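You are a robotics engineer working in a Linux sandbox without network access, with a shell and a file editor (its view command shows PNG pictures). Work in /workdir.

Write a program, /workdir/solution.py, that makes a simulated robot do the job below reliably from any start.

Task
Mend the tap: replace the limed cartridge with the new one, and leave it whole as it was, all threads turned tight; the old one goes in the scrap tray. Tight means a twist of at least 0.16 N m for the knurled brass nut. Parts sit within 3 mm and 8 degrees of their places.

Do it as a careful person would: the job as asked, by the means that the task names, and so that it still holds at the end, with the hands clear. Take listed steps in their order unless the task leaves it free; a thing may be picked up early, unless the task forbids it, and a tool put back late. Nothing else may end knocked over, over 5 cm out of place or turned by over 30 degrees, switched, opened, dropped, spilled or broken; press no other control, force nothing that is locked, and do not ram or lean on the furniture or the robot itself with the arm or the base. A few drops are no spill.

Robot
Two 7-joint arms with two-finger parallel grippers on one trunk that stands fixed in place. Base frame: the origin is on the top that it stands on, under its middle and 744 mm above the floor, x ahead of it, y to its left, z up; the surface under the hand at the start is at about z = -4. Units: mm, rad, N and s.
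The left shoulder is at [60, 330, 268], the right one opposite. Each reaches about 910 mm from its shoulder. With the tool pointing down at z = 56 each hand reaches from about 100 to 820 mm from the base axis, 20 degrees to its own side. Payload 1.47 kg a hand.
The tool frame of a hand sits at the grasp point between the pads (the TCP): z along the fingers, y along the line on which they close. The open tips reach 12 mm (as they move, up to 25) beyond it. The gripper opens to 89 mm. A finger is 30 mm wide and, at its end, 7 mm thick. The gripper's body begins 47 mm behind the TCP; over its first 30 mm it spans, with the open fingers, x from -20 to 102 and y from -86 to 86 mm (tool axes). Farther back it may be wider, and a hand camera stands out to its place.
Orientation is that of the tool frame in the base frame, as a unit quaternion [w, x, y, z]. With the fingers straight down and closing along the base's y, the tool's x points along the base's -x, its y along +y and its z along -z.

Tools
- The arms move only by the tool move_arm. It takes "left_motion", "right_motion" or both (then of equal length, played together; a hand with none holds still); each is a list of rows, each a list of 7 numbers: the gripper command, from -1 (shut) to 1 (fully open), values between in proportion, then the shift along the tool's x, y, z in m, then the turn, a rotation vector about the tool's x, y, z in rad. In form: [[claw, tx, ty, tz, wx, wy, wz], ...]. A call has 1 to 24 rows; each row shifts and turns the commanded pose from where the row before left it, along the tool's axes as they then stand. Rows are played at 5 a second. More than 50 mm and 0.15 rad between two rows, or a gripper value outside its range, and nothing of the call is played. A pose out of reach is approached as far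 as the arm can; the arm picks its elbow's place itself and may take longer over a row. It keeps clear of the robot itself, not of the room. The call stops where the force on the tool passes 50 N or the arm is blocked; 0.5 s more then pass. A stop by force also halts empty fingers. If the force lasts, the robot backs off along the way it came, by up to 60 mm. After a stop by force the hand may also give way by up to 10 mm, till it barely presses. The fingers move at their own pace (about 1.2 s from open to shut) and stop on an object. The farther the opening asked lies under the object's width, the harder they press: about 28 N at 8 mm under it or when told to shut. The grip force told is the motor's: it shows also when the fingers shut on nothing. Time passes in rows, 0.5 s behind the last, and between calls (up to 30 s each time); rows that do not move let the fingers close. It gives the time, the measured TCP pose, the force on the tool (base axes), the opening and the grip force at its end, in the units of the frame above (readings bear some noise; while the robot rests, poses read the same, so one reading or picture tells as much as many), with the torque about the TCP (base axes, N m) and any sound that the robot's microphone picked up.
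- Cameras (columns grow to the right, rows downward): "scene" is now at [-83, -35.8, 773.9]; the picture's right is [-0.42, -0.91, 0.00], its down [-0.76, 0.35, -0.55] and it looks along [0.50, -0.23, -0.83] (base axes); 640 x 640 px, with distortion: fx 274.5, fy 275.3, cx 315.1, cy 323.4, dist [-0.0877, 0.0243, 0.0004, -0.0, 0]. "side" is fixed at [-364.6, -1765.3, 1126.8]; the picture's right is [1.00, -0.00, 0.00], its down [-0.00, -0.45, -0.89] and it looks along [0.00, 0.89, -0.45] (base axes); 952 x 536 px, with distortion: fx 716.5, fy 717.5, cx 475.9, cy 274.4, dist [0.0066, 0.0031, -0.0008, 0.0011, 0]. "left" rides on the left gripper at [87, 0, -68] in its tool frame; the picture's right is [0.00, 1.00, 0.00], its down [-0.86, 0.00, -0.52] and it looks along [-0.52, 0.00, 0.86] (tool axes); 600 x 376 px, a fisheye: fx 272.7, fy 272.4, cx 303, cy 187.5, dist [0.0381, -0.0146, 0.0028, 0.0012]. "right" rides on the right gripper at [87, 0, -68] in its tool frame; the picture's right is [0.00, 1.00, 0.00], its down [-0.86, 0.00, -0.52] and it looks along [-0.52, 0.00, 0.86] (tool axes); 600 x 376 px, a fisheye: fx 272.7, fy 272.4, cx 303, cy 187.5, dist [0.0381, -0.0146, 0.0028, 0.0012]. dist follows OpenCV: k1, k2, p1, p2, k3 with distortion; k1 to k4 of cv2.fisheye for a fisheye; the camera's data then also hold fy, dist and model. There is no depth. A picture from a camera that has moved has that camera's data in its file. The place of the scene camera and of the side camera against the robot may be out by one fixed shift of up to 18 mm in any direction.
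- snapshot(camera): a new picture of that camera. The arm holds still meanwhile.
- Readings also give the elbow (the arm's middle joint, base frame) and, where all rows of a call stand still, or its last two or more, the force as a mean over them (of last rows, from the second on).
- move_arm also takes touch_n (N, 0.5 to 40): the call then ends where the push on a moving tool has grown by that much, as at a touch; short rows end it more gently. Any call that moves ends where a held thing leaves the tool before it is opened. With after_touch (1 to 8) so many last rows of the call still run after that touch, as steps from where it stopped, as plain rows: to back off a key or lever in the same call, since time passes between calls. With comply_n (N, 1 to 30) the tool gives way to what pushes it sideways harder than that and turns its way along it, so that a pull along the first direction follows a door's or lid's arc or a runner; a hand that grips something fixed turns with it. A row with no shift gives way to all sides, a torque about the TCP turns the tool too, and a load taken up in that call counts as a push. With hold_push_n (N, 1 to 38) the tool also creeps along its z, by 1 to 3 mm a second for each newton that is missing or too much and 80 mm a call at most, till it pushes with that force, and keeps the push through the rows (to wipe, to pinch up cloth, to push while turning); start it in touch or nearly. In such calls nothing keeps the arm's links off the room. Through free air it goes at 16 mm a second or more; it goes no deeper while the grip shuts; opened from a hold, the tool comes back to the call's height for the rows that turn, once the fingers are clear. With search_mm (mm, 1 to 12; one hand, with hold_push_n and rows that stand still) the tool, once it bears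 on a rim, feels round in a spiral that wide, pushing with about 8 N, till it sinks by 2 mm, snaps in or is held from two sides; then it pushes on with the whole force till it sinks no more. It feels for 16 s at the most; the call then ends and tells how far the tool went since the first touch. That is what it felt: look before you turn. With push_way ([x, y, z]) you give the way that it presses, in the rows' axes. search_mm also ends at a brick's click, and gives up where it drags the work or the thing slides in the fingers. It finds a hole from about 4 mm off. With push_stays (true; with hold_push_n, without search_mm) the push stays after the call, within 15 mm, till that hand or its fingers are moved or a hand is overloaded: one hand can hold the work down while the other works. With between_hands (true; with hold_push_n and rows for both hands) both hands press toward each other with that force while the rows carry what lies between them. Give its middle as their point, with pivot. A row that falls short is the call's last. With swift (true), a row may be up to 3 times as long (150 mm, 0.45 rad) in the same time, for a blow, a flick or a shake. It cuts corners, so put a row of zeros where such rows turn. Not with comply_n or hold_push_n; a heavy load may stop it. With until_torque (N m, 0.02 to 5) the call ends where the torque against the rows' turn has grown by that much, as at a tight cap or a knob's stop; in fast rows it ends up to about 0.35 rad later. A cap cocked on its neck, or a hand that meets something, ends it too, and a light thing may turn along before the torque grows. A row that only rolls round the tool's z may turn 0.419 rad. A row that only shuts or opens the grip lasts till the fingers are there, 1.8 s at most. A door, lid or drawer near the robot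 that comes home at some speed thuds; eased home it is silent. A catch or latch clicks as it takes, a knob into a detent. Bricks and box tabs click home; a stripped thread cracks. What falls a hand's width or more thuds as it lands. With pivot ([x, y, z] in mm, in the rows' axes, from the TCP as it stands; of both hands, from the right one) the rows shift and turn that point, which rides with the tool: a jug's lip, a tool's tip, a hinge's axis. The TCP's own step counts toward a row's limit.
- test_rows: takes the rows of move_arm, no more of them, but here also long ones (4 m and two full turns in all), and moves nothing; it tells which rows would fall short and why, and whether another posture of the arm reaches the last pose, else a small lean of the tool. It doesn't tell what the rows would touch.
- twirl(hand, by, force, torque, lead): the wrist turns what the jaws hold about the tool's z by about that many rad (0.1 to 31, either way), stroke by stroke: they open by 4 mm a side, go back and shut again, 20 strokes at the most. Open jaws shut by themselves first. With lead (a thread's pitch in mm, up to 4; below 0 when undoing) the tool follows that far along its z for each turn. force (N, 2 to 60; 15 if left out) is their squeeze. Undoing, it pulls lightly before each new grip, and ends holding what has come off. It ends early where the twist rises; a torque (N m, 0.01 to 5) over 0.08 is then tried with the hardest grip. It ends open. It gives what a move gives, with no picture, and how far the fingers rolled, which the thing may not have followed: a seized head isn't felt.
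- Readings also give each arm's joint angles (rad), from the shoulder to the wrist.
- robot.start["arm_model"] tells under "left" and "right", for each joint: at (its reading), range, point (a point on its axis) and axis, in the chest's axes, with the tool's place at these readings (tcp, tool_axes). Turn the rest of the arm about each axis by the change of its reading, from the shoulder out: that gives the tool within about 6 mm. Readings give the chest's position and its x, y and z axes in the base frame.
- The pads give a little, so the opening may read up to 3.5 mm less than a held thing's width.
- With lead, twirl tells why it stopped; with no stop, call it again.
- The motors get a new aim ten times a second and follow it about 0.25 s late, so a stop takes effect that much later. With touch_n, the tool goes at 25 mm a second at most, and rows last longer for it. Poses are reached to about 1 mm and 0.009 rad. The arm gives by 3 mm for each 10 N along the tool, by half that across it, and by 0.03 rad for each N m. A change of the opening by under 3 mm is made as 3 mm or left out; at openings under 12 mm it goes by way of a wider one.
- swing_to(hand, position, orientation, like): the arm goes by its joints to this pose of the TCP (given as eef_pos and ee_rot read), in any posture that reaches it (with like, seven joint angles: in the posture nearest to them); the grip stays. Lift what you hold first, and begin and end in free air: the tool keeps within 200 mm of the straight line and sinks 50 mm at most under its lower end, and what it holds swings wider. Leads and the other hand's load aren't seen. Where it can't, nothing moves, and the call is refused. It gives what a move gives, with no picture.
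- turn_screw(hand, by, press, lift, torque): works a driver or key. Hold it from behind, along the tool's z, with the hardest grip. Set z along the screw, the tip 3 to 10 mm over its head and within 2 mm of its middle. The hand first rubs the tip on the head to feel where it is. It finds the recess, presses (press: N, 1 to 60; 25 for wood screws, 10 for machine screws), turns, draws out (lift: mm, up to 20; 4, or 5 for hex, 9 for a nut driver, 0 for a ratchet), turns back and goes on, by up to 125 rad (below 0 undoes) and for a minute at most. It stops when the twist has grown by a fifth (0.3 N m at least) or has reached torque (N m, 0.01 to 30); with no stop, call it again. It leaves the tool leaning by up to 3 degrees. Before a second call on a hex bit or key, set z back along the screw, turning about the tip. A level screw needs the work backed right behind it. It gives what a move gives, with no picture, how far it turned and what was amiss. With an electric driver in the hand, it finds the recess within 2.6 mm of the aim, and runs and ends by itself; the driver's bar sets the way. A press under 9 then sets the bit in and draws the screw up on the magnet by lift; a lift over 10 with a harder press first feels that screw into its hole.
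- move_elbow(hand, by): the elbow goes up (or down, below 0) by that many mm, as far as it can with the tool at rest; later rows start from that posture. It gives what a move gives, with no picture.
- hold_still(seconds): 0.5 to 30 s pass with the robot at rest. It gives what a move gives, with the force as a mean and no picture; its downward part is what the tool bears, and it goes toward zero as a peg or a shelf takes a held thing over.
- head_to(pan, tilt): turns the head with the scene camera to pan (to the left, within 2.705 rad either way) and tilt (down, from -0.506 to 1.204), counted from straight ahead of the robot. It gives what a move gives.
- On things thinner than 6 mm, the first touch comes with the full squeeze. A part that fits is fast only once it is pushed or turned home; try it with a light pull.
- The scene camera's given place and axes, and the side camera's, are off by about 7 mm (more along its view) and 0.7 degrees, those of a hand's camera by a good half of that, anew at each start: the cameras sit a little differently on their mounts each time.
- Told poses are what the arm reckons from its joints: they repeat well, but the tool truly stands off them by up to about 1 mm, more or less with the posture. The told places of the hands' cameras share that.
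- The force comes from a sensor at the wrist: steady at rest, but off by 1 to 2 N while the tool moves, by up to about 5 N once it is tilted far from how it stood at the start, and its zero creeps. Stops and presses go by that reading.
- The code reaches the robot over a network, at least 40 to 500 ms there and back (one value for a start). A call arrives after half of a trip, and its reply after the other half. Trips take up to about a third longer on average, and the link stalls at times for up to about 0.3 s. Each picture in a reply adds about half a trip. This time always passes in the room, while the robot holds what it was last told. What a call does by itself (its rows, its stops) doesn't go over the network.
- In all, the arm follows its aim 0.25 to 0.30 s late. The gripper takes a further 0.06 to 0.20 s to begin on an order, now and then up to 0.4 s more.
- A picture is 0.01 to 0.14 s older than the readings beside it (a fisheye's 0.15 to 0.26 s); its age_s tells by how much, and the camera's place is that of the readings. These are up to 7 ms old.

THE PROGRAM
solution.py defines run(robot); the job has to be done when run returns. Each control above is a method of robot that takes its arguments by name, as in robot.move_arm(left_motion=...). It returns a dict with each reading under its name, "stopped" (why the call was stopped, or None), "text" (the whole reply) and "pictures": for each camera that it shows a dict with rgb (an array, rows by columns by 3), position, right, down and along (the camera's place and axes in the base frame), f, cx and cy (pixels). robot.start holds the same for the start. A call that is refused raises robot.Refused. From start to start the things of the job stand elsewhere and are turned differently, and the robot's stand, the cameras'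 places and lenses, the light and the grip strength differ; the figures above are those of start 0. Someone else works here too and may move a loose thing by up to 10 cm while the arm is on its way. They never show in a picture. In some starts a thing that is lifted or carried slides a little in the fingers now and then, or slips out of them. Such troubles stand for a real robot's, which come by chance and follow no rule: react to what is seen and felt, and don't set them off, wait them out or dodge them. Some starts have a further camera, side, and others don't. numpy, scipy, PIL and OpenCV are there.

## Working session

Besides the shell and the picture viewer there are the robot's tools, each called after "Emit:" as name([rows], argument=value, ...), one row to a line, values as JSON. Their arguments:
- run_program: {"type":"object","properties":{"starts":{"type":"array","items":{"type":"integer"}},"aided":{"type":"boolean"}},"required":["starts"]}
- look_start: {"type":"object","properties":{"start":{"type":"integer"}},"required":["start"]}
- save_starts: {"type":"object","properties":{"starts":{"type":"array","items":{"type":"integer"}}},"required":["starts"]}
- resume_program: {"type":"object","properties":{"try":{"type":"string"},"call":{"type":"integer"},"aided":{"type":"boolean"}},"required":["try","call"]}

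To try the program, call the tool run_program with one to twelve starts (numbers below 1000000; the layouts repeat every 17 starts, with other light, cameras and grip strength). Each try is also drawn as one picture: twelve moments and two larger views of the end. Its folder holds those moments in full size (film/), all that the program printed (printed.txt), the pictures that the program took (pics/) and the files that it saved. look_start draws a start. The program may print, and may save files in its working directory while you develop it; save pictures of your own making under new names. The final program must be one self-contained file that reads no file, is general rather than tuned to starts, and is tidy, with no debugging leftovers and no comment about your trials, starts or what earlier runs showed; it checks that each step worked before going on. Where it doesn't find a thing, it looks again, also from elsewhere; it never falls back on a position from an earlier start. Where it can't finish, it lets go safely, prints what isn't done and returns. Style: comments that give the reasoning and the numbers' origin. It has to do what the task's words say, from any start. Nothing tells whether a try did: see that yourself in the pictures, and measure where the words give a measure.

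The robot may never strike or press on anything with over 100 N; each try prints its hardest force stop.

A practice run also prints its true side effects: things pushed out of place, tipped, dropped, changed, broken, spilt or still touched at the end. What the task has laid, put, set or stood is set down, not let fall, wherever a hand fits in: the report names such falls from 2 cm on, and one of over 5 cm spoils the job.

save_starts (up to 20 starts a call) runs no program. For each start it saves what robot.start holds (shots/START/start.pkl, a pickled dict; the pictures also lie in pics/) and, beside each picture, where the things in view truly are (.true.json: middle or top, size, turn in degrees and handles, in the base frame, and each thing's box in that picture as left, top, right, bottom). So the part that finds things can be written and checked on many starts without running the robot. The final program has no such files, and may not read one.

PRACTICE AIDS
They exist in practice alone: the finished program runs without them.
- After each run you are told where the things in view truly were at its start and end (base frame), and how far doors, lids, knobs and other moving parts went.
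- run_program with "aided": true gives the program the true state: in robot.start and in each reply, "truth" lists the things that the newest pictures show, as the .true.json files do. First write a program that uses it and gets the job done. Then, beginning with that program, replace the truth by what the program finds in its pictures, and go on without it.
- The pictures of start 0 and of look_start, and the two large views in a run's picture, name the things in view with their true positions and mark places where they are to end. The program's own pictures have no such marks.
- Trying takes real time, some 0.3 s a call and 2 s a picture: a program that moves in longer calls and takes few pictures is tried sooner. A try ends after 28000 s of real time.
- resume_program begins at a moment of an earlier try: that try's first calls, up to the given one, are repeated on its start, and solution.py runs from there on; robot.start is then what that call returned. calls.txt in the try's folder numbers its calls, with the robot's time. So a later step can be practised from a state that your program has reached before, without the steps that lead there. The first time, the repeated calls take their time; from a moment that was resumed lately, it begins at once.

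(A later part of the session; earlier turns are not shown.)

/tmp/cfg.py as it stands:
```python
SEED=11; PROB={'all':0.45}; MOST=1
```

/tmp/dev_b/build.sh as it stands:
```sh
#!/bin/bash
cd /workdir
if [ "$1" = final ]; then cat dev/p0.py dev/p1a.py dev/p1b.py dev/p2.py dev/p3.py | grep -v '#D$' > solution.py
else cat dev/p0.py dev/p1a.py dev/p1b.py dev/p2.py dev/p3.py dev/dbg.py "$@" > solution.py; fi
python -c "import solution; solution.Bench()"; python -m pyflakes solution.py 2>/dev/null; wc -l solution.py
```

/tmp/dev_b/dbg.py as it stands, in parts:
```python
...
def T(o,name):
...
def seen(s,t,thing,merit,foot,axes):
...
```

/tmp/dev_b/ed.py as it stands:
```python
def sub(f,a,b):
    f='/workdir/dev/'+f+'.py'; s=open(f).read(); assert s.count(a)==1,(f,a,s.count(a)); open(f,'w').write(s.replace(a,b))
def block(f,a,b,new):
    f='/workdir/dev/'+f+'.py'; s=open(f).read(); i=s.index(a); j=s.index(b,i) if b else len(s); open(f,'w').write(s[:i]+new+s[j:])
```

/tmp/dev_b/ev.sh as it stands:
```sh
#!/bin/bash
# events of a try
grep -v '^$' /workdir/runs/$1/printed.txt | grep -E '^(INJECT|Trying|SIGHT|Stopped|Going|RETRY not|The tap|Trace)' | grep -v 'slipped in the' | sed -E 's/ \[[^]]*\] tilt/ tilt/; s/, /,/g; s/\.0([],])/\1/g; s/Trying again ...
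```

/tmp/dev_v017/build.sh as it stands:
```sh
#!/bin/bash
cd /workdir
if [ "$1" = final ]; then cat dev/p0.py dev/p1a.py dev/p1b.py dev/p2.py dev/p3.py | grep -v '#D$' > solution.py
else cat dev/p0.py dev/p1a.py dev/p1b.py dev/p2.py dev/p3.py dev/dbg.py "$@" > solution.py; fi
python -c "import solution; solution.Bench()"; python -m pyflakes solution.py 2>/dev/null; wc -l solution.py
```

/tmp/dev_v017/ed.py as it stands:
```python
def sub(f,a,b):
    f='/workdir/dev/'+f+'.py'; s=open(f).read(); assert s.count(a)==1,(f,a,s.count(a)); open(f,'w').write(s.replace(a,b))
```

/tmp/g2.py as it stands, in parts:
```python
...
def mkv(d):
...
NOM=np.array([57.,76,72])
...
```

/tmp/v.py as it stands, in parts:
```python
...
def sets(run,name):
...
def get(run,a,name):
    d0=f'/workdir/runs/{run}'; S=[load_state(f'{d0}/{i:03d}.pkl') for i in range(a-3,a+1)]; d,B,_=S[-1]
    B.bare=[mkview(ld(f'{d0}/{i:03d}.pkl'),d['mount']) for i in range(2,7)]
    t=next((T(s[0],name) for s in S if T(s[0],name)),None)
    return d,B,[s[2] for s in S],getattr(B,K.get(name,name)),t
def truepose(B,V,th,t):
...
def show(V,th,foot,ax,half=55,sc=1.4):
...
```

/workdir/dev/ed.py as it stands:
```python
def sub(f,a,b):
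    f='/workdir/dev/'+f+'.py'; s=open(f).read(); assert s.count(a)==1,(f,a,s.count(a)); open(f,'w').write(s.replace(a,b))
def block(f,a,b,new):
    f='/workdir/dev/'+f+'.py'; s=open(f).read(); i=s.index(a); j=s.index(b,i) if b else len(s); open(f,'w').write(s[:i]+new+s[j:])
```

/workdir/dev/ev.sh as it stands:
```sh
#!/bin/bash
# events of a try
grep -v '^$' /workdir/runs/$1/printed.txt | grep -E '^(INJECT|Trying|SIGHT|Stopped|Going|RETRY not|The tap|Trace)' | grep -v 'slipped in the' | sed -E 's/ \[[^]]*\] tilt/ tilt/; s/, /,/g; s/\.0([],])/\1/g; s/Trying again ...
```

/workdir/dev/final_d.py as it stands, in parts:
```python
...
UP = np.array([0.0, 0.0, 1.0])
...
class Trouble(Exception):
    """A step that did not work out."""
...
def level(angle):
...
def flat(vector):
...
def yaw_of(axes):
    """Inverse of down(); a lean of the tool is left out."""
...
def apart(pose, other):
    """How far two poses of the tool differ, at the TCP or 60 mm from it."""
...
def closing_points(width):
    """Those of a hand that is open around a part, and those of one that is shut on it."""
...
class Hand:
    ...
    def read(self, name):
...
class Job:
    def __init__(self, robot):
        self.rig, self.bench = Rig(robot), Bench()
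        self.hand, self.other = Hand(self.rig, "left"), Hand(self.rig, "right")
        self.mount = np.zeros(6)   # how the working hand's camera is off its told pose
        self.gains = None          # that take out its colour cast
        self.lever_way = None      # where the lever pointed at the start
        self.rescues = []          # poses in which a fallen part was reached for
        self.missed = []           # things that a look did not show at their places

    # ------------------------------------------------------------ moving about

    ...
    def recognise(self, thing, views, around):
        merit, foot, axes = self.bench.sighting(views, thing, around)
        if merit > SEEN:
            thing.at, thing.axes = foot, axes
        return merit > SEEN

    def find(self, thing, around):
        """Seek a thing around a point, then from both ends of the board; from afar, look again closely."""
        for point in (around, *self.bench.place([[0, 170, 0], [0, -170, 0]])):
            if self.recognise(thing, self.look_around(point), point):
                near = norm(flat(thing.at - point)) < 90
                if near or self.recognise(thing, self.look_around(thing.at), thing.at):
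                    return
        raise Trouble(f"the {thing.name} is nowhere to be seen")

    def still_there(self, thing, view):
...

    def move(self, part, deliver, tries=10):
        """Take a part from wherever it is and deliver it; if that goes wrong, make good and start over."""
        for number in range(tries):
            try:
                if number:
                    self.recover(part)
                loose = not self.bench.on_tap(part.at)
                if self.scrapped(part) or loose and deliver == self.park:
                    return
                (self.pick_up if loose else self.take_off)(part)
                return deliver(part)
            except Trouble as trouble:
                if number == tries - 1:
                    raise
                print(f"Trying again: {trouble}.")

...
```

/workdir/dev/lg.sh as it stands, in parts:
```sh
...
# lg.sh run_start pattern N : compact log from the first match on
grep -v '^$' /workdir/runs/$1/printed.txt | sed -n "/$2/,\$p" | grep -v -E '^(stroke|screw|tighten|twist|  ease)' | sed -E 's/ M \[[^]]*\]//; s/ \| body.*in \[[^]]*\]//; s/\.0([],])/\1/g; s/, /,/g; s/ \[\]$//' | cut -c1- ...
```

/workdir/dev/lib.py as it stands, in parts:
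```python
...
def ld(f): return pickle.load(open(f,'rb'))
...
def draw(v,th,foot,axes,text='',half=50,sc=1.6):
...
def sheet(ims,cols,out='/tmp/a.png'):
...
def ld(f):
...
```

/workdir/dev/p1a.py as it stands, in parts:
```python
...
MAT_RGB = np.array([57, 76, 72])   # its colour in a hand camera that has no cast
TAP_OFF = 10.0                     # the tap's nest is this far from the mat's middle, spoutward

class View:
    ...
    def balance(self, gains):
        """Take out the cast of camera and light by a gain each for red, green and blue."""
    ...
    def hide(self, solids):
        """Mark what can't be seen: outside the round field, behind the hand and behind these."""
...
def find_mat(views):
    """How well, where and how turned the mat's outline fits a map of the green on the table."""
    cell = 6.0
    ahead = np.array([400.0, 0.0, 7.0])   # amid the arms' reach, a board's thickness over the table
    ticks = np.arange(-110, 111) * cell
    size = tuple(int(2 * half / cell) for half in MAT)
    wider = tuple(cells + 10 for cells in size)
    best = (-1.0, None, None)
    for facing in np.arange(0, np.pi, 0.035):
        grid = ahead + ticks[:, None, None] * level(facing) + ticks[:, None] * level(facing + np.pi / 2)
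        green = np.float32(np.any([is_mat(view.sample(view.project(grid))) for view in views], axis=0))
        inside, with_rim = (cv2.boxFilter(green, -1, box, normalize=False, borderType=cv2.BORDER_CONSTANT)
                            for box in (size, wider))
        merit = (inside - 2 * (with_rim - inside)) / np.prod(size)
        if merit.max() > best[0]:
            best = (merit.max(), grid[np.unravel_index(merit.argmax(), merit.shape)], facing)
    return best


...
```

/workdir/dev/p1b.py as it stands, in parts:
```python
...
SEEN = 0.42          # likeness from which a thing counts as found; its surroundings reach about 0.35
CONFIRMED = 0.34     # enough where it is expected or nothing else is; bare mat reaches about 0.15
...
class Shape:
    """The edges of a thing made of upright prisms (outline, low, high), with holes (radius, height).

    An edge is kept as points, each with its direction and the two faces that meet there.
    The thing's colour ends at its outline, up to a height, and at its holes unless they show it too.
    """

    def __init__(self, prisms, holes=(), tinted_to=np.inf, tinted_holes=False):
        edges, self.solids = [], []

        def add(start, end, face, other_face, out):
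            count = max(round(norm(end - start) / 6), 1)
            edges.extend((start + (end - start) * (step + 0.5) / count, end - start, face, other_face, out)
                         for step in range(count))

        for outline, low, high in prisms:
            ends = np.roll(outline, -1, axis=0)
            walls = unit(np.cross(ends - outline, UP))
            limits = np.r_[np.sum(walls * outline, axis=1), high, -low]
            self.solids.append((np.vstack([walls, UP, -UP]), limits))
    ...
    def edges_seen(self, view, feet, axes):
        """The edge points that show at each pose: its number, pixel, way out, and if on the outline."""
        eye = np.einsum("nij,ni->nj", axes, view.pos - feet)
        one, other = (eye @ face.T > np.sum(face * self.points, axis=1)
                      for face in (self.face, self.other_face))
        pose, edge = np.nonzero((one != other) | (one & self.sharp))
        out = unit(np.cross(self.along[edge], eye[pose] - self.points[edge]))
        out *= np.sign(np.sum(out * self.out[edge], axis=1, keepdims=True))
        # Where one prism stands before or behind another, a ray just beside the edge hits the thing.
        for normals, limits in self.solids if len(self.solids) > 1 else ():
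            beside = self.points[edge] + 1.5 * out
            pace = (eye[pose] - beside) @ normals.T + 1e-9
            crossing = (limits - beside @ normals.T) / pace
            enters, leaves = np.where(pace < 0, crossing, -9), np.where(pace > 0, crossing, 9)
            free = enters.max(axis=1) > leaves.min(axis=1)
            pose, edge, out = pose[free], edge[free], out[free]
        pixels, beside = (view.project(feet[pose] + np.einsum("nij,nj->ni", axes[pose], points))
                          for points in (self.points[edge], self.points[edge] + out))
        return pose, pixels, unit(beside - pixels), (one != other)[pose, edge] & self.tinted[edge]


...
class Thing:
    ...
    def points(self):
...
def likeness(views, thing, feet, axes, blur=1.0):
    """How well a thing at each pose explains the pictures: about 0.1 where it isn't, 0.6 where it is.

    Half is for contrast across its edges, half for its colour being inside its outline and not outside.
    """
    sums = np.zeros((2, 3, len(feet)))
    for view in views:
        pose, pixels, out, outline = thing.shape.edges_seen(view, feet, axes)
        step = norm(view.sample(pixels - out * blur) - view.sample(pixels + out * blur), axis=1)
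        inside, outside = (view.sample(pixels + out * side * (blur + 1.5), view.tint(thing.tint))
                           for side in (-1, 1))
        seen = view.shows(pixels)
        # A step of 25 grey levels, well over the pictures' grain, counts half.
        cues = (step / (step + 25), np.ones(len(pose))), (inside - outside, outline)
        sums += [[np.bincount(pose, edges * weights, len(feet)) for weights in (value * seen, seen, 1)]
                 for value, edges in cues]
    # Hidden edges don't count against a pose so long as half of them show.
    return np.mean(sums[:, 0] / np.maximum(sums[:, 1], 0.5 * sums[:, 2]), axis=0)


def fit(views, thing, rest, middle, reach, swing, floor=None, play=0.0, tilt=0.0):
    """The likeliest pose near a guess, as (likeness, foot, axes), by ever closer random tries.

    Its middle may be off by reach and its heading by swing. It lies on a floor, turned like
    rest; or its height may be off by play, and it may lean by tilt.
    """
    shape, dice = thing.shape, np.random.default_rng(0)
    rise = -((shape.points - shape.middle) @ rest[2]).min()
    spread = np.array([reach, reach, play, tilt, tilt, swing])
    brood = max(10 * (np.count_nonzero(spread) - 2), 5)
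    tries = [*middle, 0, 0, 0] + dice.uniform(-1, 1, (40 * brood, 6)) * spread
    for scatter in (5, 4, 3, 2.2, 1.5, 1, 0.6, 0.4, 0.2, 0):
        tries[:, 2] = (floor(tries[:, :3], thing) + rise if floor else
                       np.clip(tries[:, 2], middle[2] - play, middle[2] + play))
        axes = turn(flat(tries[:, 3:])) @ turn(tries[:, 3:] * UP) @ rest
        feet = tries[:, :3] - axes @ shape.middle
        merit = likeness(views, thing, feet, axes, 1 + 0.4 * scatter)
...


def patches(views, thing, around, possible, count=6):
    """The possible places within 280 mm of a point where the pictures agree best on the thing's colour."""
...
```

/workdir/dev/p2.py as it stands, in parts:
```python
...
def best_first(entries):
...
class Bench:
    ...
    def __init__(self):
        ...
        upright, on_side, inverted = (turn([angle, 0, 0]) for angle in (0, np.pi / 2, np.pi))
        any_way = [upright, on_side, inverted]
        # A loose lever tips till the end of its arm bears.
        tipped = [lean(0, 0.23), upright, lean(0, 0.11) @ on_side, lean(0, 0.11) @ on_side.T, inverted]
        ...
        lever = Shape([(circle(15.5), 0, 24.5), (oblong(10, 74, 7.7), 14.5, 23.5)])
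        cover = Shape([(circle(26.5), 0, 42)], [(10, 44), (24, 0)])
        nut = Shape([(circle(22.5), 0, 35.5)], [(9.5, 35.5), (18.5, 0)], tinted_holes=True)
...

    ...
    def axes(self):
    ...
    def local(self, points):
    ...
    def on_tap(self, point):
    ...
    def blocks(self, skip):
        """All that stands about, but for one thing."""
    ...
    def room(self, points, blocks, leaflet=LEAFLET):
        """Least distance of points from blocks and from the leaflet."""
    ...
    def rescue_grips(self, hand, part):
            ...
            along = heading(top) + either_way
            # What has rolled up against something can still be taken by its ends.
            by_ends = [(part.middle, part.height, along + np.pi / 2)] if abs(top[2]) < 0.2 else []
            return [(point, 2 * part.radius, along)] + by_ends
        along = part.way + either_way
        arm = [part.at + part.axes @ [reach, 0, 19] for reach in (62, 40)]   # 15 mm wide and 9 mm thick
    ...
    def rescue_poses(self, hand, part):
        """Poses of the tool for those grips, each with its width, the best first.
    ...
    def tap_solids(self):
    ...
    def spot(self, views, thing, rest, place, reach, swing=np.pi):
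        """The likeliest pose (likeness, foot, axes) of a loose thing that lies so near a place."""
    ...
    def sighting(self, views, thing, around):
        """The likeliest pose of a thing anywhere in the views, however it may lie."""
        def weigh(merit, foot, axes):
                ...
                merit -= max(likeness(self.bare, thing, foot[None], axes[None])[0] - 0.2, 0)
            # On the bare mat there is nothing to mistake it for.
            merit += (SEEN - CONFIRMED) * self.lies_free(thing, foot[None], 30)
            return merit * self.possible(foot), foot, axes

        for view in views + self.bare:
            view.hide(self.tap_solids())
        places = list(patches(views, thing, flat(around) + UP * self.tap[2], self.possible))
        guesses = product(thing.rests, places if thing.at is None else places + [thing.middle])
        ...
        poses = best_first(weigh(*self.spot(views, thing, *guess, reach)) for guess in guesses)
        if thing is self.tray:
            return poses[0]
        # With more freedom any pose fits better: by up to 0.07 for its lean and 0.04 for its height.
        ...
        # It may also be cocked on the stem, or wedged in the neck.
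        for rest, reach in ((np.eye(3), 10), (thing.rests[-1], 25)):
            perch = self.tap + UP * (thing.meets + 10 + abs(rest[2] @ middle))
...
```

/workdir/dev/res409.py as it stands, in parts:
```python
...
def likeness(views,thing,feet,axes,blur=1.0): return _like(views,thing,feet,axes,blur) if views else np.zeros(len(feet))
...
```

```bash
cd /workdir; python - <<'E'
exec(open('dev/ed.py').read())
sub('p1b','''unless they show it too.
    """

    def __init__(self, prisms, holes=(), tinted_to=np.inf, tinted_holes=False):
        edges, self.solids = [], []
''','''unless they show it too.
    Low over the mat, a polished wall mirrors it and has no edges to be seen.
    """

    def __init__(self, prisms, holes=(), tinted_to=np.inf, tinted_holes=False, polished=False):
        edges, self.solids = [], []
        self.shows_from = BOARD_TOP + 20 if polished else -np.inf
''')
sub('p1b','''        pose, edge = np.nonzero((one != other) | (one & self.sharp))
''','''        high = feet[:, 2:] + axes[:, 2] @ self.points.T > self.shows_from
        pose, edge = np.nonzero(((one != other) | (one & self.sharp)) & high)
''')
sub('p1b','np.maximum(sums[:, 1], 0.5 * sums[:, 2])','np.maximum(sums[:, 1], 0.5 * sums[:, 2] + 1)')
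sub('p1a','''TAP_OFF = 10.0 ''','''BOARD_TOP = 7.0                    # its height in the base frame, give or take 10 mm
TAP_OFF = 10.0 ''')
sub('p1a','''np.array([400.0, 0.0, 7.0])   # amid the arms' reach, a board's thickness over the table''','''np.array([400.0, 0.0, BOARD_TOP])   # amid the arms' reach''')
sub('p2','[(10, 44), (24, 0)])','[(10, 44), (24, 0)], polished=True)')
block('p2','''        for view in views + self.bare:
            view.hide(self.tap_solids())
        places''','        if thing is self.tray:\n            return poses[0]','''        def lying(places, reach):
            return [weigh(*self.spot(views, thing, *guess, reach)) for guess in product(thing.rests, places)]

        for view in views + self.bare:
            view.hide(self.tap_solids())
        places = list(patches(views, thing, flat(around) + UP * self.tap[2], self.possible))
        reach = max(16.0, thing.height / 3)   # a cartridge's colour is at one end of it
        poses = best_first(lying(places if thing.at is None else places + [thing.middle], reach))
        if poses[0][0] < SEEN:   # it may show too little colour, so all is gone through square by square
            squares = around + np.array(list(product((-120, 0, 120), (-120, 0, 120), [0])))
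            poses = best_first(poses + lying(squares, 60))
''')
sub('p1b','''    tries = [*middle, 0, 0, 0] + dice.uniform(-1, 1, (40 * brood, 6)) * spread
''','''    count = brood * max(40, int(reach ** 2 / 25))   # 5 mm apart at most
    tries = [*middle, 0, 0, 0] + dice.uniform(-1, 1, (count, 6)) * spread
''')
E
dev/build.sh; cat > /tmp/a.py <<'E'
exec(open('/tmp/g2.py').read())
R=collections.defaultdict(list); rng=np.random.default_rng(0)
for s,k,d,foot,ax,m,own in E:
    if k!='cover': continue
    v=mkv(d); v.balance((NOM/m[0])**.7); th=B.cover; fl=lambda p,t:foot[2]+0*p[:,0]
    for off in (0,20,35,70):
        o=level(rng.uniform(0,6.28))*off
        for sf in (-99,27):
            th.shape.shows_from=sf; mm,f,x=fit([v],th,ax,foot+th.shape.middle+o,8,0,fl); R[off,sf].append(mm)
            if not off: R['err',sf].append(norm(f-foot))
for k,x in R.items(): print(k,np.percentile(x,[0,5,50,95,100]))
E
python /tmp/a.py & timeout 560 python dev/sights.py '046' cover 0; wait
```

```text
1714 solution.py
(0, -99) [0.42 0.5  0.66 0.75 0.78]
('err', -99) [0.   0.08 0.19 0.59 0.9 ]
(0, 27) [0.49 0.6  0.8  0.85 0.86]
('err', 27) [0.04 0.09 0.36 0.82 1.15]
(20, -99) [0.2  0.47 0.66 0.75 0.78]
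(20, 27) [0.23 0.58 0.79 0.85 0.86]
(35, -99) [0.09 0.13 0.18 0.37 0.57]
(35, 27) [0.11 0.15 0.19 0.26 0.82]
(70, -99) [0.04 0.05 0.14 0.21 0.23]
(70, 27) [0.04 0.05 0.14 0.23 0.31]
6 0
```

```bash
cd /workdir; python - <<'E'
exec(open('dev/ed.py').read())
sub('p2','''        if poses[0][0] < SEEN:   # it may show too little colour, so all is gone through square by square
''','''        if thing is self.cover and poses[0][0] < SEEN:
            # Upside down it shows next to no colour, so the ground is gone through square by square.
''')
E
dev/build.sh; cat > /tmp/a.py <<'E'
exec(open('/tmp/v.py').read())
run='046_start55'; ims=[]
for a in [sets(run,'limed')[i] for i in (0,2,3)]:
    d,B,V,th,t=get(run,a,'limed cartridge'); m,foot,ax=B.sighting(V,th,d['p']); print(a,round(m,2),B.local(foot).round(),likeness(B.bare,th,foot[None],ax[None]))
    ims+=show(V,th,foot,ax)
m,foot,ax=truepose(B,V,th,t); print(m,B.local(foot)); ims+=show(V,th,foot,ax)
sheet(ims,8)
E
cat > /tmp/b.py <<'E'
exec(open('/tmp/v.py').read())
for run in ('046_start59','046_start54'):
    for a in sets(run,'cover')[-27:][:3]:
        d,B,V,th,t=get(run,a,'cover'); m,foot,ax=B.sighting(V,th,d['p']); print(run,a,round(m,2),(foot+ax@[0,0,22]-t['centre']).round(),round(np.degrees(np.arccos(ax[2,2]))))
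E
python /tmp/b.py > /tmp/s0 & python /tmp/a.py; wait; cat /tmp/s0
```

```text
1715 solution.py
18 0.48 [ 58. 202.  57.] [0.03]
26 0.41 [  67. -216.   40.] [0.01]
30 0.47 [-14.  15. 115.] [0.]
0.5388815052027498 [ 4.69 -1.82 79.84]
046_start59 12 0.63 [ 0. -0.  1.] 180
046_start59 16 0.58 [ 65. -92. -21.] 61
046_start59 20 0.42 [  76. -227.  -19.] 61
046_start54 73 0.67 [ 44.  -7. -19.] 100
046_start54 77 0.78 [ 18. -18. -20.] 3
046_start54 81 0.73 [  20. -244.  -20.] 68
```

View /tmp/a.png

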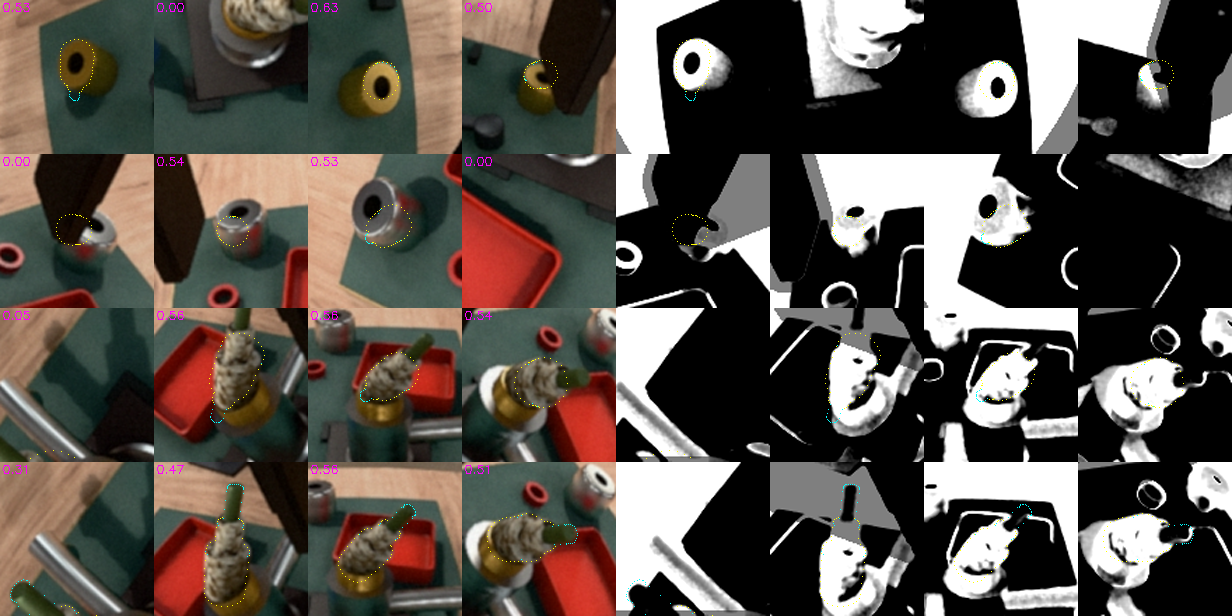

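```bash
cd /workdir; python - <<'E'
exec(open('dev/ed.py').read())
sub('p1b','''        self.shows_from = BOARD_TOP + 20 if polished else -np.inf
''','''        self.faint_to = 20 if polished else 0
''')
sub('p1b','''        high = feet[:, 2:] + axes[:, 2] @ self.points.T > self.shows_from
        pose, edge = np.nonzero(((one != other) | (one & self.sharp)) & high)
''','''        heights = feet[:, 2:] + axes[:, 2] @ self.points.T
        lowest = heights.min(axis=1, keepdims=True)
        faint = (heights < lowest + self.faint_to) & (lowest < BOARD_TOP + 35)
        pose, edge = np.nonzero(((one != other) | (one & self.sharp)) & ~faint)
''')
sub('p1b','np.maximum(sums[:, 1], 0.5 * sums[:, 2] + 1)','np.maximum(sums[:, 1], 0.5 * sums[:, 2])')
sub('p2','''            # On the bare mat there is nothing to mistake it for.
''','''            # So, most likely, is what stands where another part was left.
            middle = foot + axes @ thing.shape.middle
            merit -= 0.15 * any(norm(part.middle - middle) < part.radius + 5 for part in self.things
                                if part not in (thing, self.tray) and part.at is not None)
            # On the bare mat there is nothing to mistake it for.
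''')
sub('p2','''((np.eye(3), 10), (thing.rests[-1], 25))''','''((np.eye(3), max(10, thing.height / 3)), (thing.rests[-1], 25))''')
E
dev/build.sh; python /tmp/b.py > /tmp/s0 & cat > /tmp/a.py <<'E'
exec(open('/tmp/v.py').read())
run='046_start55'
for a in sets(run,'limed')[:14]:
    d,B,V,th,t=get(run,a,'limed cartridge'); m,foot,ax=B.sighting(V,th,d['p']); print(a,round(m,2),(foot+ax@[0,0,39]-t['centre']).round(),round(np.degrees(np.arccos(ax[2,2]))),B.local(d['p']).round())
E
python /tmp/a.py; wait; cat /tmp/s0; sed -n '/def sighting/,/def is_bare/p' dev/p2.py
```

```text
1721 solution.py
18 0.42 [-0. -0.  1.] 34 [ -4. -27. 241.]
22 0.48 [-1.  1.  3.] 39 [ 57. 199. 195.]
26 0.41 [ 0. -0.  1.] 34 [ -3. -14. 213.]
30 0.47 [ 16. -15. -26.] 137 [ -0. 170. 195.]
34 0.4 [ 0. -0.  3.] 33 [-15.  19. 247.]
38 0.4 [-108.  -46. -110.] 90 [  64. -200.  195.]
42 0.47 [ 16. -12. -24.] 135 [ -0. 170. 196.]
46 0.4 [ 0. -0.  2.] 34 [-14.  19. 247.]
50 0.53 [-0.  1.  0.] 33 [  -0. -170.  196.]
54 0.4 [-1. -0.  1.] 32 [  5. -12. 216.]
58 0.41 [-1. -0.  1.] 33 [  6. -12. 216.]
62 0.38 [-108.  -44. -110.] 90 [  75. -200.  195.]
66 0.46 [ 136. -261.  -98.] 90 [  0. 170. 195.]
70 0.4 [ 33. -28. -24.] 57 [  71. -200.  195.]
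046_start59 12 0.63 [ 0. -0.  1.] 180
046_start59 16 0.59 [-0. -1.  1.] 180
046_start59 20 0.33 [-228. -397.    5.] 90
046_start54 73 0.39 [  19. -228.   -6.] 90
046_start54 77 0.37 [ 13. -16. -10.] 0
046_start54 81 0.37 [-175. -132.   67.] 0
    def sighting(self, views, thing, around):
        """The likeliest pose of a thing anywhere in the views, however it may lie."""
        def weigh(merit, foot, axes):
            # What looked the same before the part came off is something else.
            if thing not in (self.new, self.tray):
                merit -= max(likeness(self.bare, thing, foot[None], axes[None])[0] - 0.2, 0)
            # So, most likely, is what stands where another part was left.
            middle = foot + axes @ thing.shape.middle
            merit -= 0.15 * any(norm(part.middle - middle) < part.radius + 5 for part in self.things
                                if part not in (thing, self.tray) and part.at is not None)
            # On the bare mat there is nothing to mistake it for.
            merit += (SEEN - CONFIRMED) * self.lies_free(thing, foot[None], 30)
            return merit * self.possible(foot), foot, axes

        def lying(places, reach):
            return [weigh(*self.spot(views, thing, *guess, reach)) for guess in product(thing.rests, places)]

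        for view in views + self.bare:
            view.hide(self.tap_solids())
        places = list(patches(views, thing, flat(around) + UP * self.tap[2], self.possible))
        reach = max(16.0, thing.height / 3)   # a cartridge's colour is at one end of it
        poses = best_first(lying(places if thing.at is None else places + [thing.middle], reach))
        if thing is self.cover and poses[0][0] < SEEN:
            # Upside down it shows next to no colour, so the ground is gone through square by square.
            squares = around + np.array(list(product((-120, 0, 120), (-120, 0, 120), [0])))
            poses = best_first(poses + lying(squares, 60))
        if thing is self.tray:
            return poses[0]
        # With more freedom any pose fits better: by up to 0.07 for its lean and 0.04 for its height.
        middle = thing.shape.middle
        for _, foot, axes in poses[:3]:
            if self.lies_free(thing, foot + thing.shape.points @ axes.T, 8):
                break
            merit, *pose = fit(views, thing, axes, foot + axes @ middle, 5, 0.2, play=14, tilt=0.6)
            poses.append(weigh(merit - 0.11, *pose))
        poses.append(self.spot_on_tap(views, thing))
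        # It may also be cocked on the stem, or wedged in the neck.
        for rest, reach in ((np.eye(3), max(10, thing.height / 3)), (thing.rests[-1], 25)):
            perch = self.tap + UP * (thing.meets + 10 + abs(rest[2] @ middle))
            merit, *pose = fit(views, thing, rest, perch, reach, np.pi, play=30, tilt=0.6)
            poses.append((merit - 0.07, *pose))
        return best_first(poses)[0]

    def is_bare(self, view, points):
```

```bash
cd /workdir; grep -A2 'met something' runs/046_start60/printed.txt | grep RETRY | head -4 | cut -c1-210; cat > /tmp/a.py <<'E'
exec(open('/tmp/v.py').read())
run='046_start60'; a=sets(run,'limed')[0]
d,B,V,th,t=get(run,a,'limed cartridge'); m,th.at,th.axes=B.sighting(V,th,d['p']); print(th.at,th.axes[:,2],d['side'])
class R: reading={}
h=Hand(R,d['side'])
P=B.rescue_poses(h,th); print(len(P))
for p in P[:8]: print(p[0].round(),p[1][:,2],round(np.degrees(yaw_of(p[1]))),p[2],round(B.room(p[0]+closing_points(p[2])@p[1].T,B.blocks(th)),1))
sheet([draw(v,th,th.at,th.axes,'',90,1.5) for v in V],4)
E
python /tmp/a.py
```

```text
RETRY t 821.1 l [297.6, 213.2, 66.9] yaw 118 F [-0.2, 0.4, -0.5] M [0.07, -0.02, 0.0] w 47.5  | limed cartridge [292.0, 225.0, 38.0] y90.0 t69 in [-13.2, -0.5, 28.8] []
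RETRY t 872.5 l [297.5, 213.6, 66.7] yaw -61 F [0.2, 0.4, -0.3] M [0.07, 0.03, 0.01] w 48.1  | limed cartridge [292.0, 225.0, 38.0] y90.0 t69 in [12.6, 0.6, 28.7] []
RETRY t 973.5 l [299.1, 212.7, 68.9] yaw 119 F [0.1, 0.6, -0.1] M [0.04, 0.03, 0.0] w 48.4  | limed cartridge [292.0, 225.0, 38.0] y90.0 t69 in [-7.8, 0.3, 33.1] []
[308.51 192.32  23.84] [-0.45  0.83  0.32] left
6
[297. 213.  51.] [ 0.  0. -1.] 118 30 -7.0
[297. 213.  51.] [ 0.  0. -1.] -62 30 -7.0
[301. 207.  51.] [ 0.  0. -1.] 118 30 -7.0
[294. 219.  51.] [ 0.  0. -1.] 118 30 -7.0
[294. 219.  51.] [ 0.  0. -1.] -62 30 -7.0
[301. 207.  51.] [ 0.  0. -1.] -62 30 -7.0
```

View /tmp/a.png

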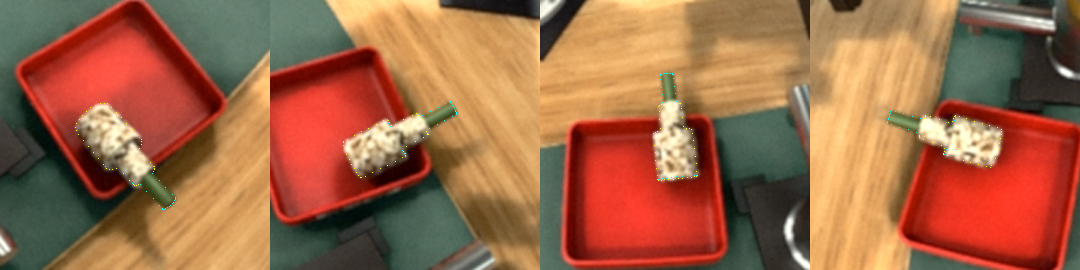

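```bash
cd /workdir; python - <<'E'
exec(open('dev/ed.py').read())
sub('p2','''            # What has rolled up against something can still be taken by its ends.
            by_ends = [(part.middle, part.height, along + np.pi / 2)] if abs(top[2]) < 0.2 else []
            return [(point, 2 * part.radius, along)] + by_ends
''','''            grips = [(point, 2 * part.radius, along)]
            if abs(top[2]) < 0.2:   # what has rolled up against something can still be taken by its ends
                grips.append((part.middle, part.height, along + np.pi / 2))
            if top[2] > 0.1 and part in (self.limed, self.new):   # and what leans on a rim, by its neck
                grips.append((part.at + top * 54, 18, along))
            return grips
''')
sub('p3','''        self.missed = []           # things that a look did not show at their places
''','''        self.missed = []           # things that a look did not show at their places
        self.lost = set()          # things that a whole search did not show
''')
sub('p3','''        if merit > SEEN:
            thing.at, thing.axes = foot, axes
        return merit > SEEN
''','''        # A thing that stands out nowhere is partly hidden, so the next search asks for less.
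        seen = merit > ((SEEN + CONFIRMED) / 2 if thing in self.lost else SEEN)
        if seen:
            thing.at, thing.axes = foot, axes
        return seen
''')
sub('p3','''                    return
        raise Trouble(f"the {thing.name} is nowhere''','''                    return self.lost.discard(thing)
        self.lost.add(thing)
        raise Trouble(f"the {thing.name} is nowhere''')
sub('p3','''                    return self.lost.discard(thing)
''','''                    self.lost.discard(thing)
                    return
''')
E
dev/build.sh; python /tmp/a.py; dev/ev.sh 046_start57 | sed -E 's/pic [0-9]+ //; s/ err.*truetilt/ tt/' | tr '\n' ';' | cut -c1-1500; echo; dev/ev.sh 046_start53 | sed -E 's/pic [0-9]+ //; s/ err.*truetilt/ tt/' | tr '\n' ';' | cut -c1-1500; grep -B1 'slipped in the' runs/046_start57/printed.txt | grep -v '^--' | cut -c1-150 | tail -16
```

```text
1729 solution.py
[308.51 192.32  23.84] [-0.45  0.83  0.32] left
120
[284. 237.  64.] [ 0.  0. -1.] 118 18 5.6
[284. 237.  64.] [ 0.  0. -1.] -62 18 5.6
[284. 237.  68.] [ 0.  0. -1.] 118 18 9.6
[288. 231.  64.] [ 0.  0. -1.] 118 18 5.6
[281. 243.  64.] [ 0.  0. -1.] 118 18 5.6
[287. 233.  66.] [-0.09  0.17 -0.98] 118 18 5.6
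[284. 237.  68.] [ 0.  0. -1.] -62 18 9.6
[281. 243.  64.] [ 0.  0. -1.] -62 18 5.6
INJECT lever [37,140,135];  s lever 0.76 tilt 13 tt 13 dyaw 0.1;INJECT limed [-4,-145,151];  s limed 0.83 tilt 90 tt 89;  s limed 0.83 tilt 90 tt 90;  s new 0.77 tilt 0 tt 0;INJECT ring [-0,-0,201];  s ring 0.67 tilt 0 tt 0;INJECT nut [24,97,211];  s nut 0.73 tilt 175 tt 180;  s nut 0.69 tilt 180 tt 180;  s nut 0.84 tilt 90 tt 90;  s nut 0.78 tilt 180 tt 180;  s nut 0.82 tilt 180 tt 180;  s nut 0.88 tilt 0 tt 0;  s nut 0.82 tilt 90 tt 90;  s nut 0.81 tilt 90 tt 90;  s nut 0.79 tilt 180 tt 180;  s nut 0.81 tilt 180 tt 180;  s nut 0.84 tilt 90 tt 90;  s nut 0.79 tilt 180 tt 180;  s nut 0.84 tilt 90 tt 90;  s nut 0.90 tilt 0 tt 0;The tap is mended and whole,and the limed is in the scrap tray.;

INJECT lever [18,70,196];  s lever 0.72 tilt 90 tt 90 dyaw -88.1;  s lever 0.66 tilt 90 tt 90 dyaw -88.4;the hand met something on its way.;  s lever 0.66 tilt 90 tt 90 dyaw -88.5;the hand met something on its way.;  s lever 0.65 tilt 90 tt 90 dyaw -87.9;the hand met something on its way.;the hand met something on its way.;the hand met something on its way.;  s lever 0.65 tilt 90 tt 90 dyaw -88.9;  s lever 0.71 tilt 13 tt 13 dyaw 0.8;INJECT limed [-10,-43,152];  s limed 0.79 tilt 90 tt 90;  s limed 0.74 tilt 90 tt 90;INJECT new [28,-61,171];  s new 0.75 tilt 90 tt 90;the hand met something on its way.;  s new 0.73 tilt 90 tt 90;the hand met something on its way.;  s new 0.74 tilt 90 tt 90;the hand met something on its way.;  s new 0.72 tilt 90 tt 90;  s new 0.83 tilt 90 tt 90;  s new 0.77 tilt 0 tt 0;INJECT ring [-56,155,209];  s ring 0.88 tilt 0 tt 0;INJECT nut [60,242,141];  s nut 0.88 tilt 0 tt 0;the cover is not where it was.;  s cover 0.64 tilt 0 tt 0;  s cover 0.74 tilt 0 tt 0;The tap is mended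 and whole,and the limed is in the scrap tray.;
  EVENT t 450.8 l [418.7, 70.0, 184.8] yaw -92 F [-0.2, -0.3, 0.1] M [0.05, -0.03, 0.0] w 0.0  ['heard: thud', 'stopped in row 8 (left hand): the held
Trying again: the new cartridge slipped in the fingers.
INJECT ring [-0.0, -0.0, 201.0]
Trying again: the ring slipped in the fingers.
INJECT nut [24.0, 97.0, 211.0]
Trying again: the nut slipped in the fingers.
  EVENT t 869.5 l [576.7, 242.7, 223.2] yaw 159 F [0.1, -0.1, -0.5] M [0.06, 0.04, -0.02] w 22.0  ['heard: thud', 'stopped in row 8 (left hand): the h
Trying again: the nut slipped in the fingers.
  EVENT t 924.0 l [598.3, 216.7, 133.7] yaw 66 F [-0.3, 0.7, -0.6] M [-0.09, 0.03, 0.04] w 22.8  ['heard: thud', 'stopped in row 4 (left hand): the he
Trying again: the nut slipped in the fingers.
  EVENT t 977.7 l [615.3, 253.5, 223.8] yaw 172 F [-0.3, 0.6, 0.4] M [0.0, -0.04, -0.01] w 36.0  ['heard: thud', 'stopped in row 13 (left hand): the h
Trying again: the nut slipped in the fingers.
  EVENT t 1044.7 l [607.2, 406.0, 236.7] yaw 78 F [0.0, -0.2, 0.3] M [0.06, 0.01, 0.0] w 33.6  ['heard: thud', 'stopped in row 8 (left hand): the held
Trying again: the nut slipped in the fingers.
  EVENT t 1182.6 l [574.2, 224.2, 160.9] yaw 55 F [0.1, 0.5, -0.8] M [-0.18, 0.16, -0.04] w 13.6  ['heard: thud', 'stopped in row 4 (left hand): the h
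Trying again: the nut slipped in the fingers.
```

```bash
cd /workdir; grep -A200 'INJECT nut' runs/046_start57/printed.txt | grep -E '^(take|off|down|  EVENT|UNW)' | head -32 | sed -E 's/ \| body.*//; s/F \[[^]]*\] M \[[^]]*\]//; s/\| nut \[[^]]*\]//' | cut -c1-120; grep -c . runs/046_start57/calls.txt; grep 'EVENT' runs/046_start57/printed.txt | cut -c1-20 | tr '\n' ' '; for f in runs/0[34]*/printed.txt; do n=$(grep -c 'slipped in the' $f); i=$(grep -c ^INJECT $f); [ $((n-i)) -gt 1 ] && echo -n "${f:5:14} $((n-i)); "; done
```

```text
UNWIND [ 1.95   0.74  -1.955  2.08   0.684  1.428  1.264] [461.4 192.5 262.5]
UNWOUND [ 0.321  0.016 -0.19   1.861  0.002  1.272  1.637] [536.9 266.1 283.3]
take t 746.8 l [544.2, 290.7, 39.1] yaw -173  w 46.3   y-13.0 t180 in [-0.3, -0.6, 9.3] []
off t 750.1 l [544.0, 290.7, 222.1] yaw -173  w 46.3   y-13.0 t180 in [-1.2, 0.3, 9.5]
down t 768.7 l [604.7, 243.1, 43.7] yaw 69  w 46.3   y-165.0 t105 in [-0.8, -0.1, 8.9] []
take t 804.8 l [608.4, 251.1, 46.8] yaw -112  w 46.1   y158.0 t90 in [-4.3, 0.3, 14.7] []
off t 808.1 l [606.7, 251.4, 230.4] yaw -112  w 46.1   y159.0 t90 in [-4.5, 0.1, 15.4]
down t 828.5 l [578.3, 251.9, 43.8] yaw 69  w 46.1   y51.0 t174 in [-4.3, -0.4, 14.4] []
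take t 866.2 l [577.7, 242.4, 40.0] yaw 159  w 45.6   y52.0 t180 in [-1.0, -0.5, 10.4] []
  EVENT t 869.5 l [576.7, 242.7, 223.2] yaw 159  w 22.0  ['heard: thud', 'stopped in row 8 (left hand): the held thing l
take t 910.5 l [576.6, 242.4, 39.1] yaw -178  w 46.8   y55.0 t180 in [-0.7, 0.3, 9.4] []
off t 913.7 l [576.6, 242.7, 221.5] yaw -178  w 46.8   y56.0 t180 in [-0.6, -0.4, 9.8]
  EVENT t 924.0 l [598.3, 216.7, 133.7] yaw 66  w 22.8  ['heard: thud', 'stopped in row 4 (left hand): the held thing le
take t 966.9 l [615.5, 253.9, 40.4] yaw 83  w 46.8   y49.0 t0 in [-0.2, -0.4, 10.4] []
take t 974.3 l [615.8, 253.7, 40.3] yaw 172  w 46.8   y49.0 t0 in [-0.8, -0.2, 10.3] []
  EVENT t 977.7 l [615.3, 253.5, 223.8] yaw 172  w 36.0  ['heard: thud', 'stopped in row 13 (left hand): the held thing 
take t 1040.3 l [607.3, 405.4, 41.1] yaw 78  w 46.8   y168.0 t90 in [-4.6, 0.2, 18.1] []
  EVENT t 1044.7 l [607.2, 406.0, 236.7] yaw 78  w 33.6  ['heard: thud', 'stopped in row 8 (left hand): the held thing l
take t 1107.8 l [660.6, 230.4, 39.0] yaw -111  w 46.8   y-16.0 t180 in [-1.0, -0.7, 9.4] []
off t 1111.1 l [660.9, 229.5, 222.1] yaw -111  w 46.8   y-16.0 t180 in [-0.8, 0.0, 9.4]
down t 1130.6 l [572.5, 222.3, 44.5] yaw 55  w 46.8   y146.0 t105 in [-1.4, 0.0, 9.4] []
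take t 1171.4 l [570.9, 211.0, 46.9] yaw 54  w 45.2   y144.0 t90 in [-3.4, -0.1, 14.3] []
off t 1174.8 l [570.7, 211.9, 229.5] yaw 54  w 45.2   y144.0 t90 in [-3.3, -0.1, 15.0]
  EVENT t 1182.6 l [574.2, 224.2, 160.9] yaw 55  w 13.6  ['heard: thud', 'stopped in row 4 (left hand): the held thing l
UNWIND [-0.885  0.522  1.309  1.85  -0.548  1.201 -1.616] [567.5 216.3 206.1]
UNWOUND [-0.113  0.044  0.248  1.991 -0.01   1.11  -2.084] [537.1 267.1 227.8]
take t 1228.5 l [620.3, 270.6, 38.5] yaw 163  w 45.6   y146.0 t180 in [-0.9, -0.7, 8.8] []
off t 1231.8 l [618.9, 270.2, 220.7] yaw 163  w 45.6   y146.0 t180 in [-1.2, 0.1, 9.1]
down t 1249.0 l [592.3, 187.5, 44.4] yaw 63  w 45.6   y21.0 t109 in [-1.0, -0.1, 9.0] []
take t 1288.5 l [591.4, 183.9, 48.1] yaw 62  w 45.2   y-28.0 t90 in [-4.8, -0.3, 13.1] []
off t 1291.8 l [590.6, 184.0, 230.7] yaw 62  w 45.2   y-28.0 t90 in [-4.7, -0.2, 13.7]
down t 1307.3 l [553.3, 256.5, 48.9] yaw 47  w 45.2   y-117.0 t27 in [-5.6, 0.1, 13.0] []
811
  EVENT t 56.0 l [36   EVENT t 123.6 l [3   EVENT t 450.8 l [4   EVENT t 869.5 l [5   EVENT t 924.0 l [5   EVENT t 977.7 l [6   EVENT t 1044.7 l [   EVENT t 1182.6 l [   EVENT t 1518.0 l [   EVENT t 1581.4 l [ 030_start107/p 2; 032_start117/p 3; 040_start212/p 2; 042_start313/p 2; 043_start412/p 2; 046_start57/pr 6; 046_start60/pr 2; 
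```

```bash
cd /workdir; cat > /tmp/a.py <<'E'
exec(open('/tmp/v.py').read())
import sys
name=sys.argv[1]; out=[]
for d0 in sorted(glob.glob('runs/02[78]_*')+glob.glob('runs/031*')+glob.glob('runs/046*')):
    run=d0[5:]; last=[]
    for a in sets(run,name):
        t=next((q for i in range(a-3,a+1) if (q:=T(ld(f'{d0}/{i:03d}.pkl'),name))),None)
        if not t or t['tilt']<30 or any(norm(np.subtract(t['centre'],c))<5 for c in last): continue
        d,B,V,th,t=get(run,a,name); last.append(t['centre']); c=np.array(t['centre'])
        if B.on_tap(c): continue
        m,f,x=best_first(B.spot(V,th,r,c+[4,-3,0],16) for r in th.rests)[0]
        m2,f2,x2=B.spot(V,th,x*[1,-1,-1],f+x@th.shape.middle,2,.1)
        out.append(f"{run[4:]}:{t['tilt']}:{m-m2:.3f}".replace('start',''))
print(name,*out)
E
python /tmp/a.py nut & python /tmp/a.py cover; wait
```

```text
cover 4:90:0.000 10:90:0.107 10:90:0.066 12:90:0.084 16:158:0.053 3:90:0.042 3:90:0.082 40:90:0.143 48:180:0.167 48:90:0.074 54:145:0.180 59:180:0.249 60:78:0.056 60:180:0.090 60:90:0.131
nut 12:166:0.030 12:90:-0.002 12:90:0.027 38:180:0.041 38:180:0.039 38:180:0.063 38:90:-0.024 57:180:0.063 57:90:0.002 57:180:0.049 57:90:0.026 57:180:0.045 57:90:0.015 57:180:0.049 57:90:0.011 60:90:0.029 60:180:0.061 60:90:0.032
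```

```bash
cd /workdir; python - <<'E'
exec(open('dev/ed.py').read())
sub('p2','''        any_way = [upright, on_side, inverted]
''','''        any_way = [upright, on_side, on_side.T, inverted]   # where the ends look alike, both are tried
''')
sub('p2','in poses[:3]:','in poses[:4]:')
E
dev/build.sh; grep -A2 'met something' runs/046_start53/printed.txt | grep RETRY | sed -E 's/F \[[^]]*\] M \[[^]]*\]//' | cut -c1-170; cat > /tmp/a.py <<'E'
exec(open('/tmp/v.py').read())
run='046_start53'; ims=[]
for name in ('lever','new cartridge'):
    a=sets(run,name)[1]
    d,B,V,th,t=get(run,a,name); m,th.at,th.axes=B.sighting(V,th,d['p']); print(B.local(th.at),th.axes[:,2],d['side'])
    class R: reading={}
    h=Hand(R,d['side'])
    P=B.rescue_poses(h,th); print(len(P)); F=[]
    for p in P:
        if len(F)<5 and all(apart(p,o)>11 for o in F): F.append(p); print(p[0].round(),p[1][:,2],round(np.degrees(yaw_of(p[1]))),p[2],round(B.room(p[0]+closing_points(p[2])@p[1].T,B.blocks(th)),1))
    ims+=[draw(v,th,th.at,th.axes,'',100,1.2) for v in V]
sheet(ims,4)
E
python /tmp/a.py
```

```text
1729 solution.py
RETRY t 159.0 r [181.6, -102.9, 47.5] yaw -59  w 26.9  | lever [181.0, -113.0, 15.0] y119.0 t90 in [5.1, -5.8, 33.1] []
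RETRY t 213.0 r [180.3, -102.2, 47.0] yaw 121  w 27.2  | lever [179.0, -113.0, 15.0] y117.0 t90 in [-4.4, 6.6, 32.9] []
RETRY t 279.1 r [302.2, 56.6, 99.1] yaw -99  w 24.8  | lever [298.0, 36.0, 57.0] y82.0 t92 in [-21.2, 1.5, 42.0] []
RETRY t 292.4 r [264.0, 48.4, 98.4] yaw -107  w 24.8  | lever [257.0, 28.0, 57.0] y75.0 t92 in [-21.6, 1.0, 41.4] []
RETRY t 306.2 r [228.9, 20.3, 98.1] yaw -127  w 24.8  | lever [215.0, 4.0, 57.0] y55.0 t92 in [-21.2, 0.6, 41.2] []
RETRY t 816.3 r [344.3, -300.4, 50.7] yaw 178  w 88.7  | new cartridge [337.0, -302.0, 17.0] y-4.0 t90 in [-7.4, 1.9, 33.7] []
RETRY t 865.5 r [342.8, -300.7, 51.2] yaw -2  w 88.7  | new cartridge [337.0, -302.0, 17.0] y-4.0 t90 in [6.0, -1.5, 34.2] []
RETRY t 916.1 r [352.9, -301.6, 42.9] yaw 178  w 88.7  | new cartridge [337.0, -302.0, 17.0] y-4.0 t90 in [-4.5, 0.8, 30.1] []
[-114.77   62.53   15.78] [0.85 0.52 0.  ] right
112
[ 184. -107.   33.] [ 0.2  -0.33 -0.92] -59 9 4.1
[ 184. -107.   33.] [ 0.2  -0.33 -0.92] 121 9 4.1
[164. -86.  33.] [ 0.1  -0.17 -0.98] -59 25 10.3
[165. -89.  33.] [ 0.  0. -1.] -59 25 11.5
[165. -89.  33.] [ 0.  0. -1.] 121 25 11.5
[  29.44 -138.67   14.5 ] [-0.04 -1.    0.  ] right
131
[ 344. -301.   23.] [ 0.  0. -1.] 178 78.4 -0.9
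[ 344. -301.   23.] [ 0.  0. -1.] -2 78.4 -0.9
[ 349. -302.   28.] [-0.39  0.01 -0.92] 178 78.4 -0.3
[ 349. -302.   28.] [-0.39  0.01 -0.92] -2 78.4 -0.3
[ 346. -301.   26.] [-0.2   0.01 -0.98] 178 78.4 -1.5
```

View /tmp/a.png

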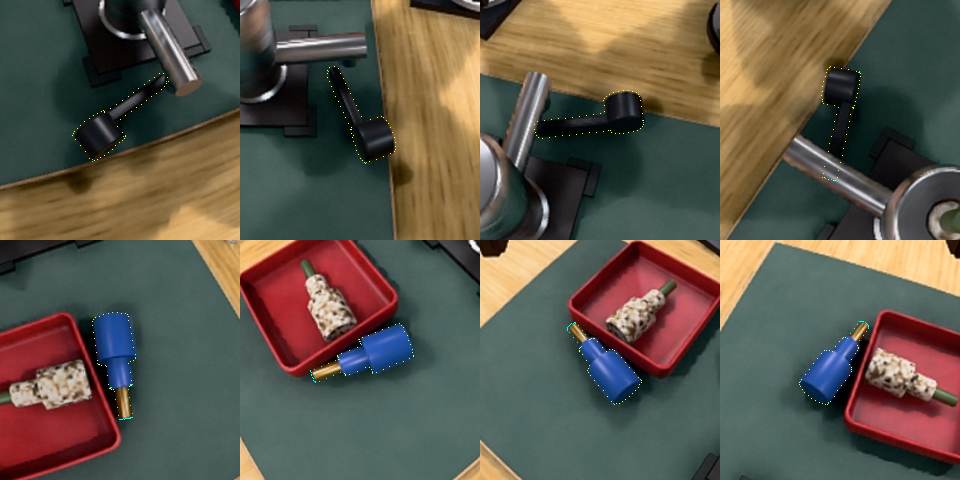

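```bash
cd /workdir; python - <<'E'
exec(open('dev/ed.py').read())
sub('p3','tries=10','tries=14')
E
echo "SEED=23; PROB={'all':0.4,'cover':0.7}; MOST=1" > /tmp/cfg.py; dev/build.sh /tmp/cfg.py dev/inject2.py
```

```text
1750 solution.py
```

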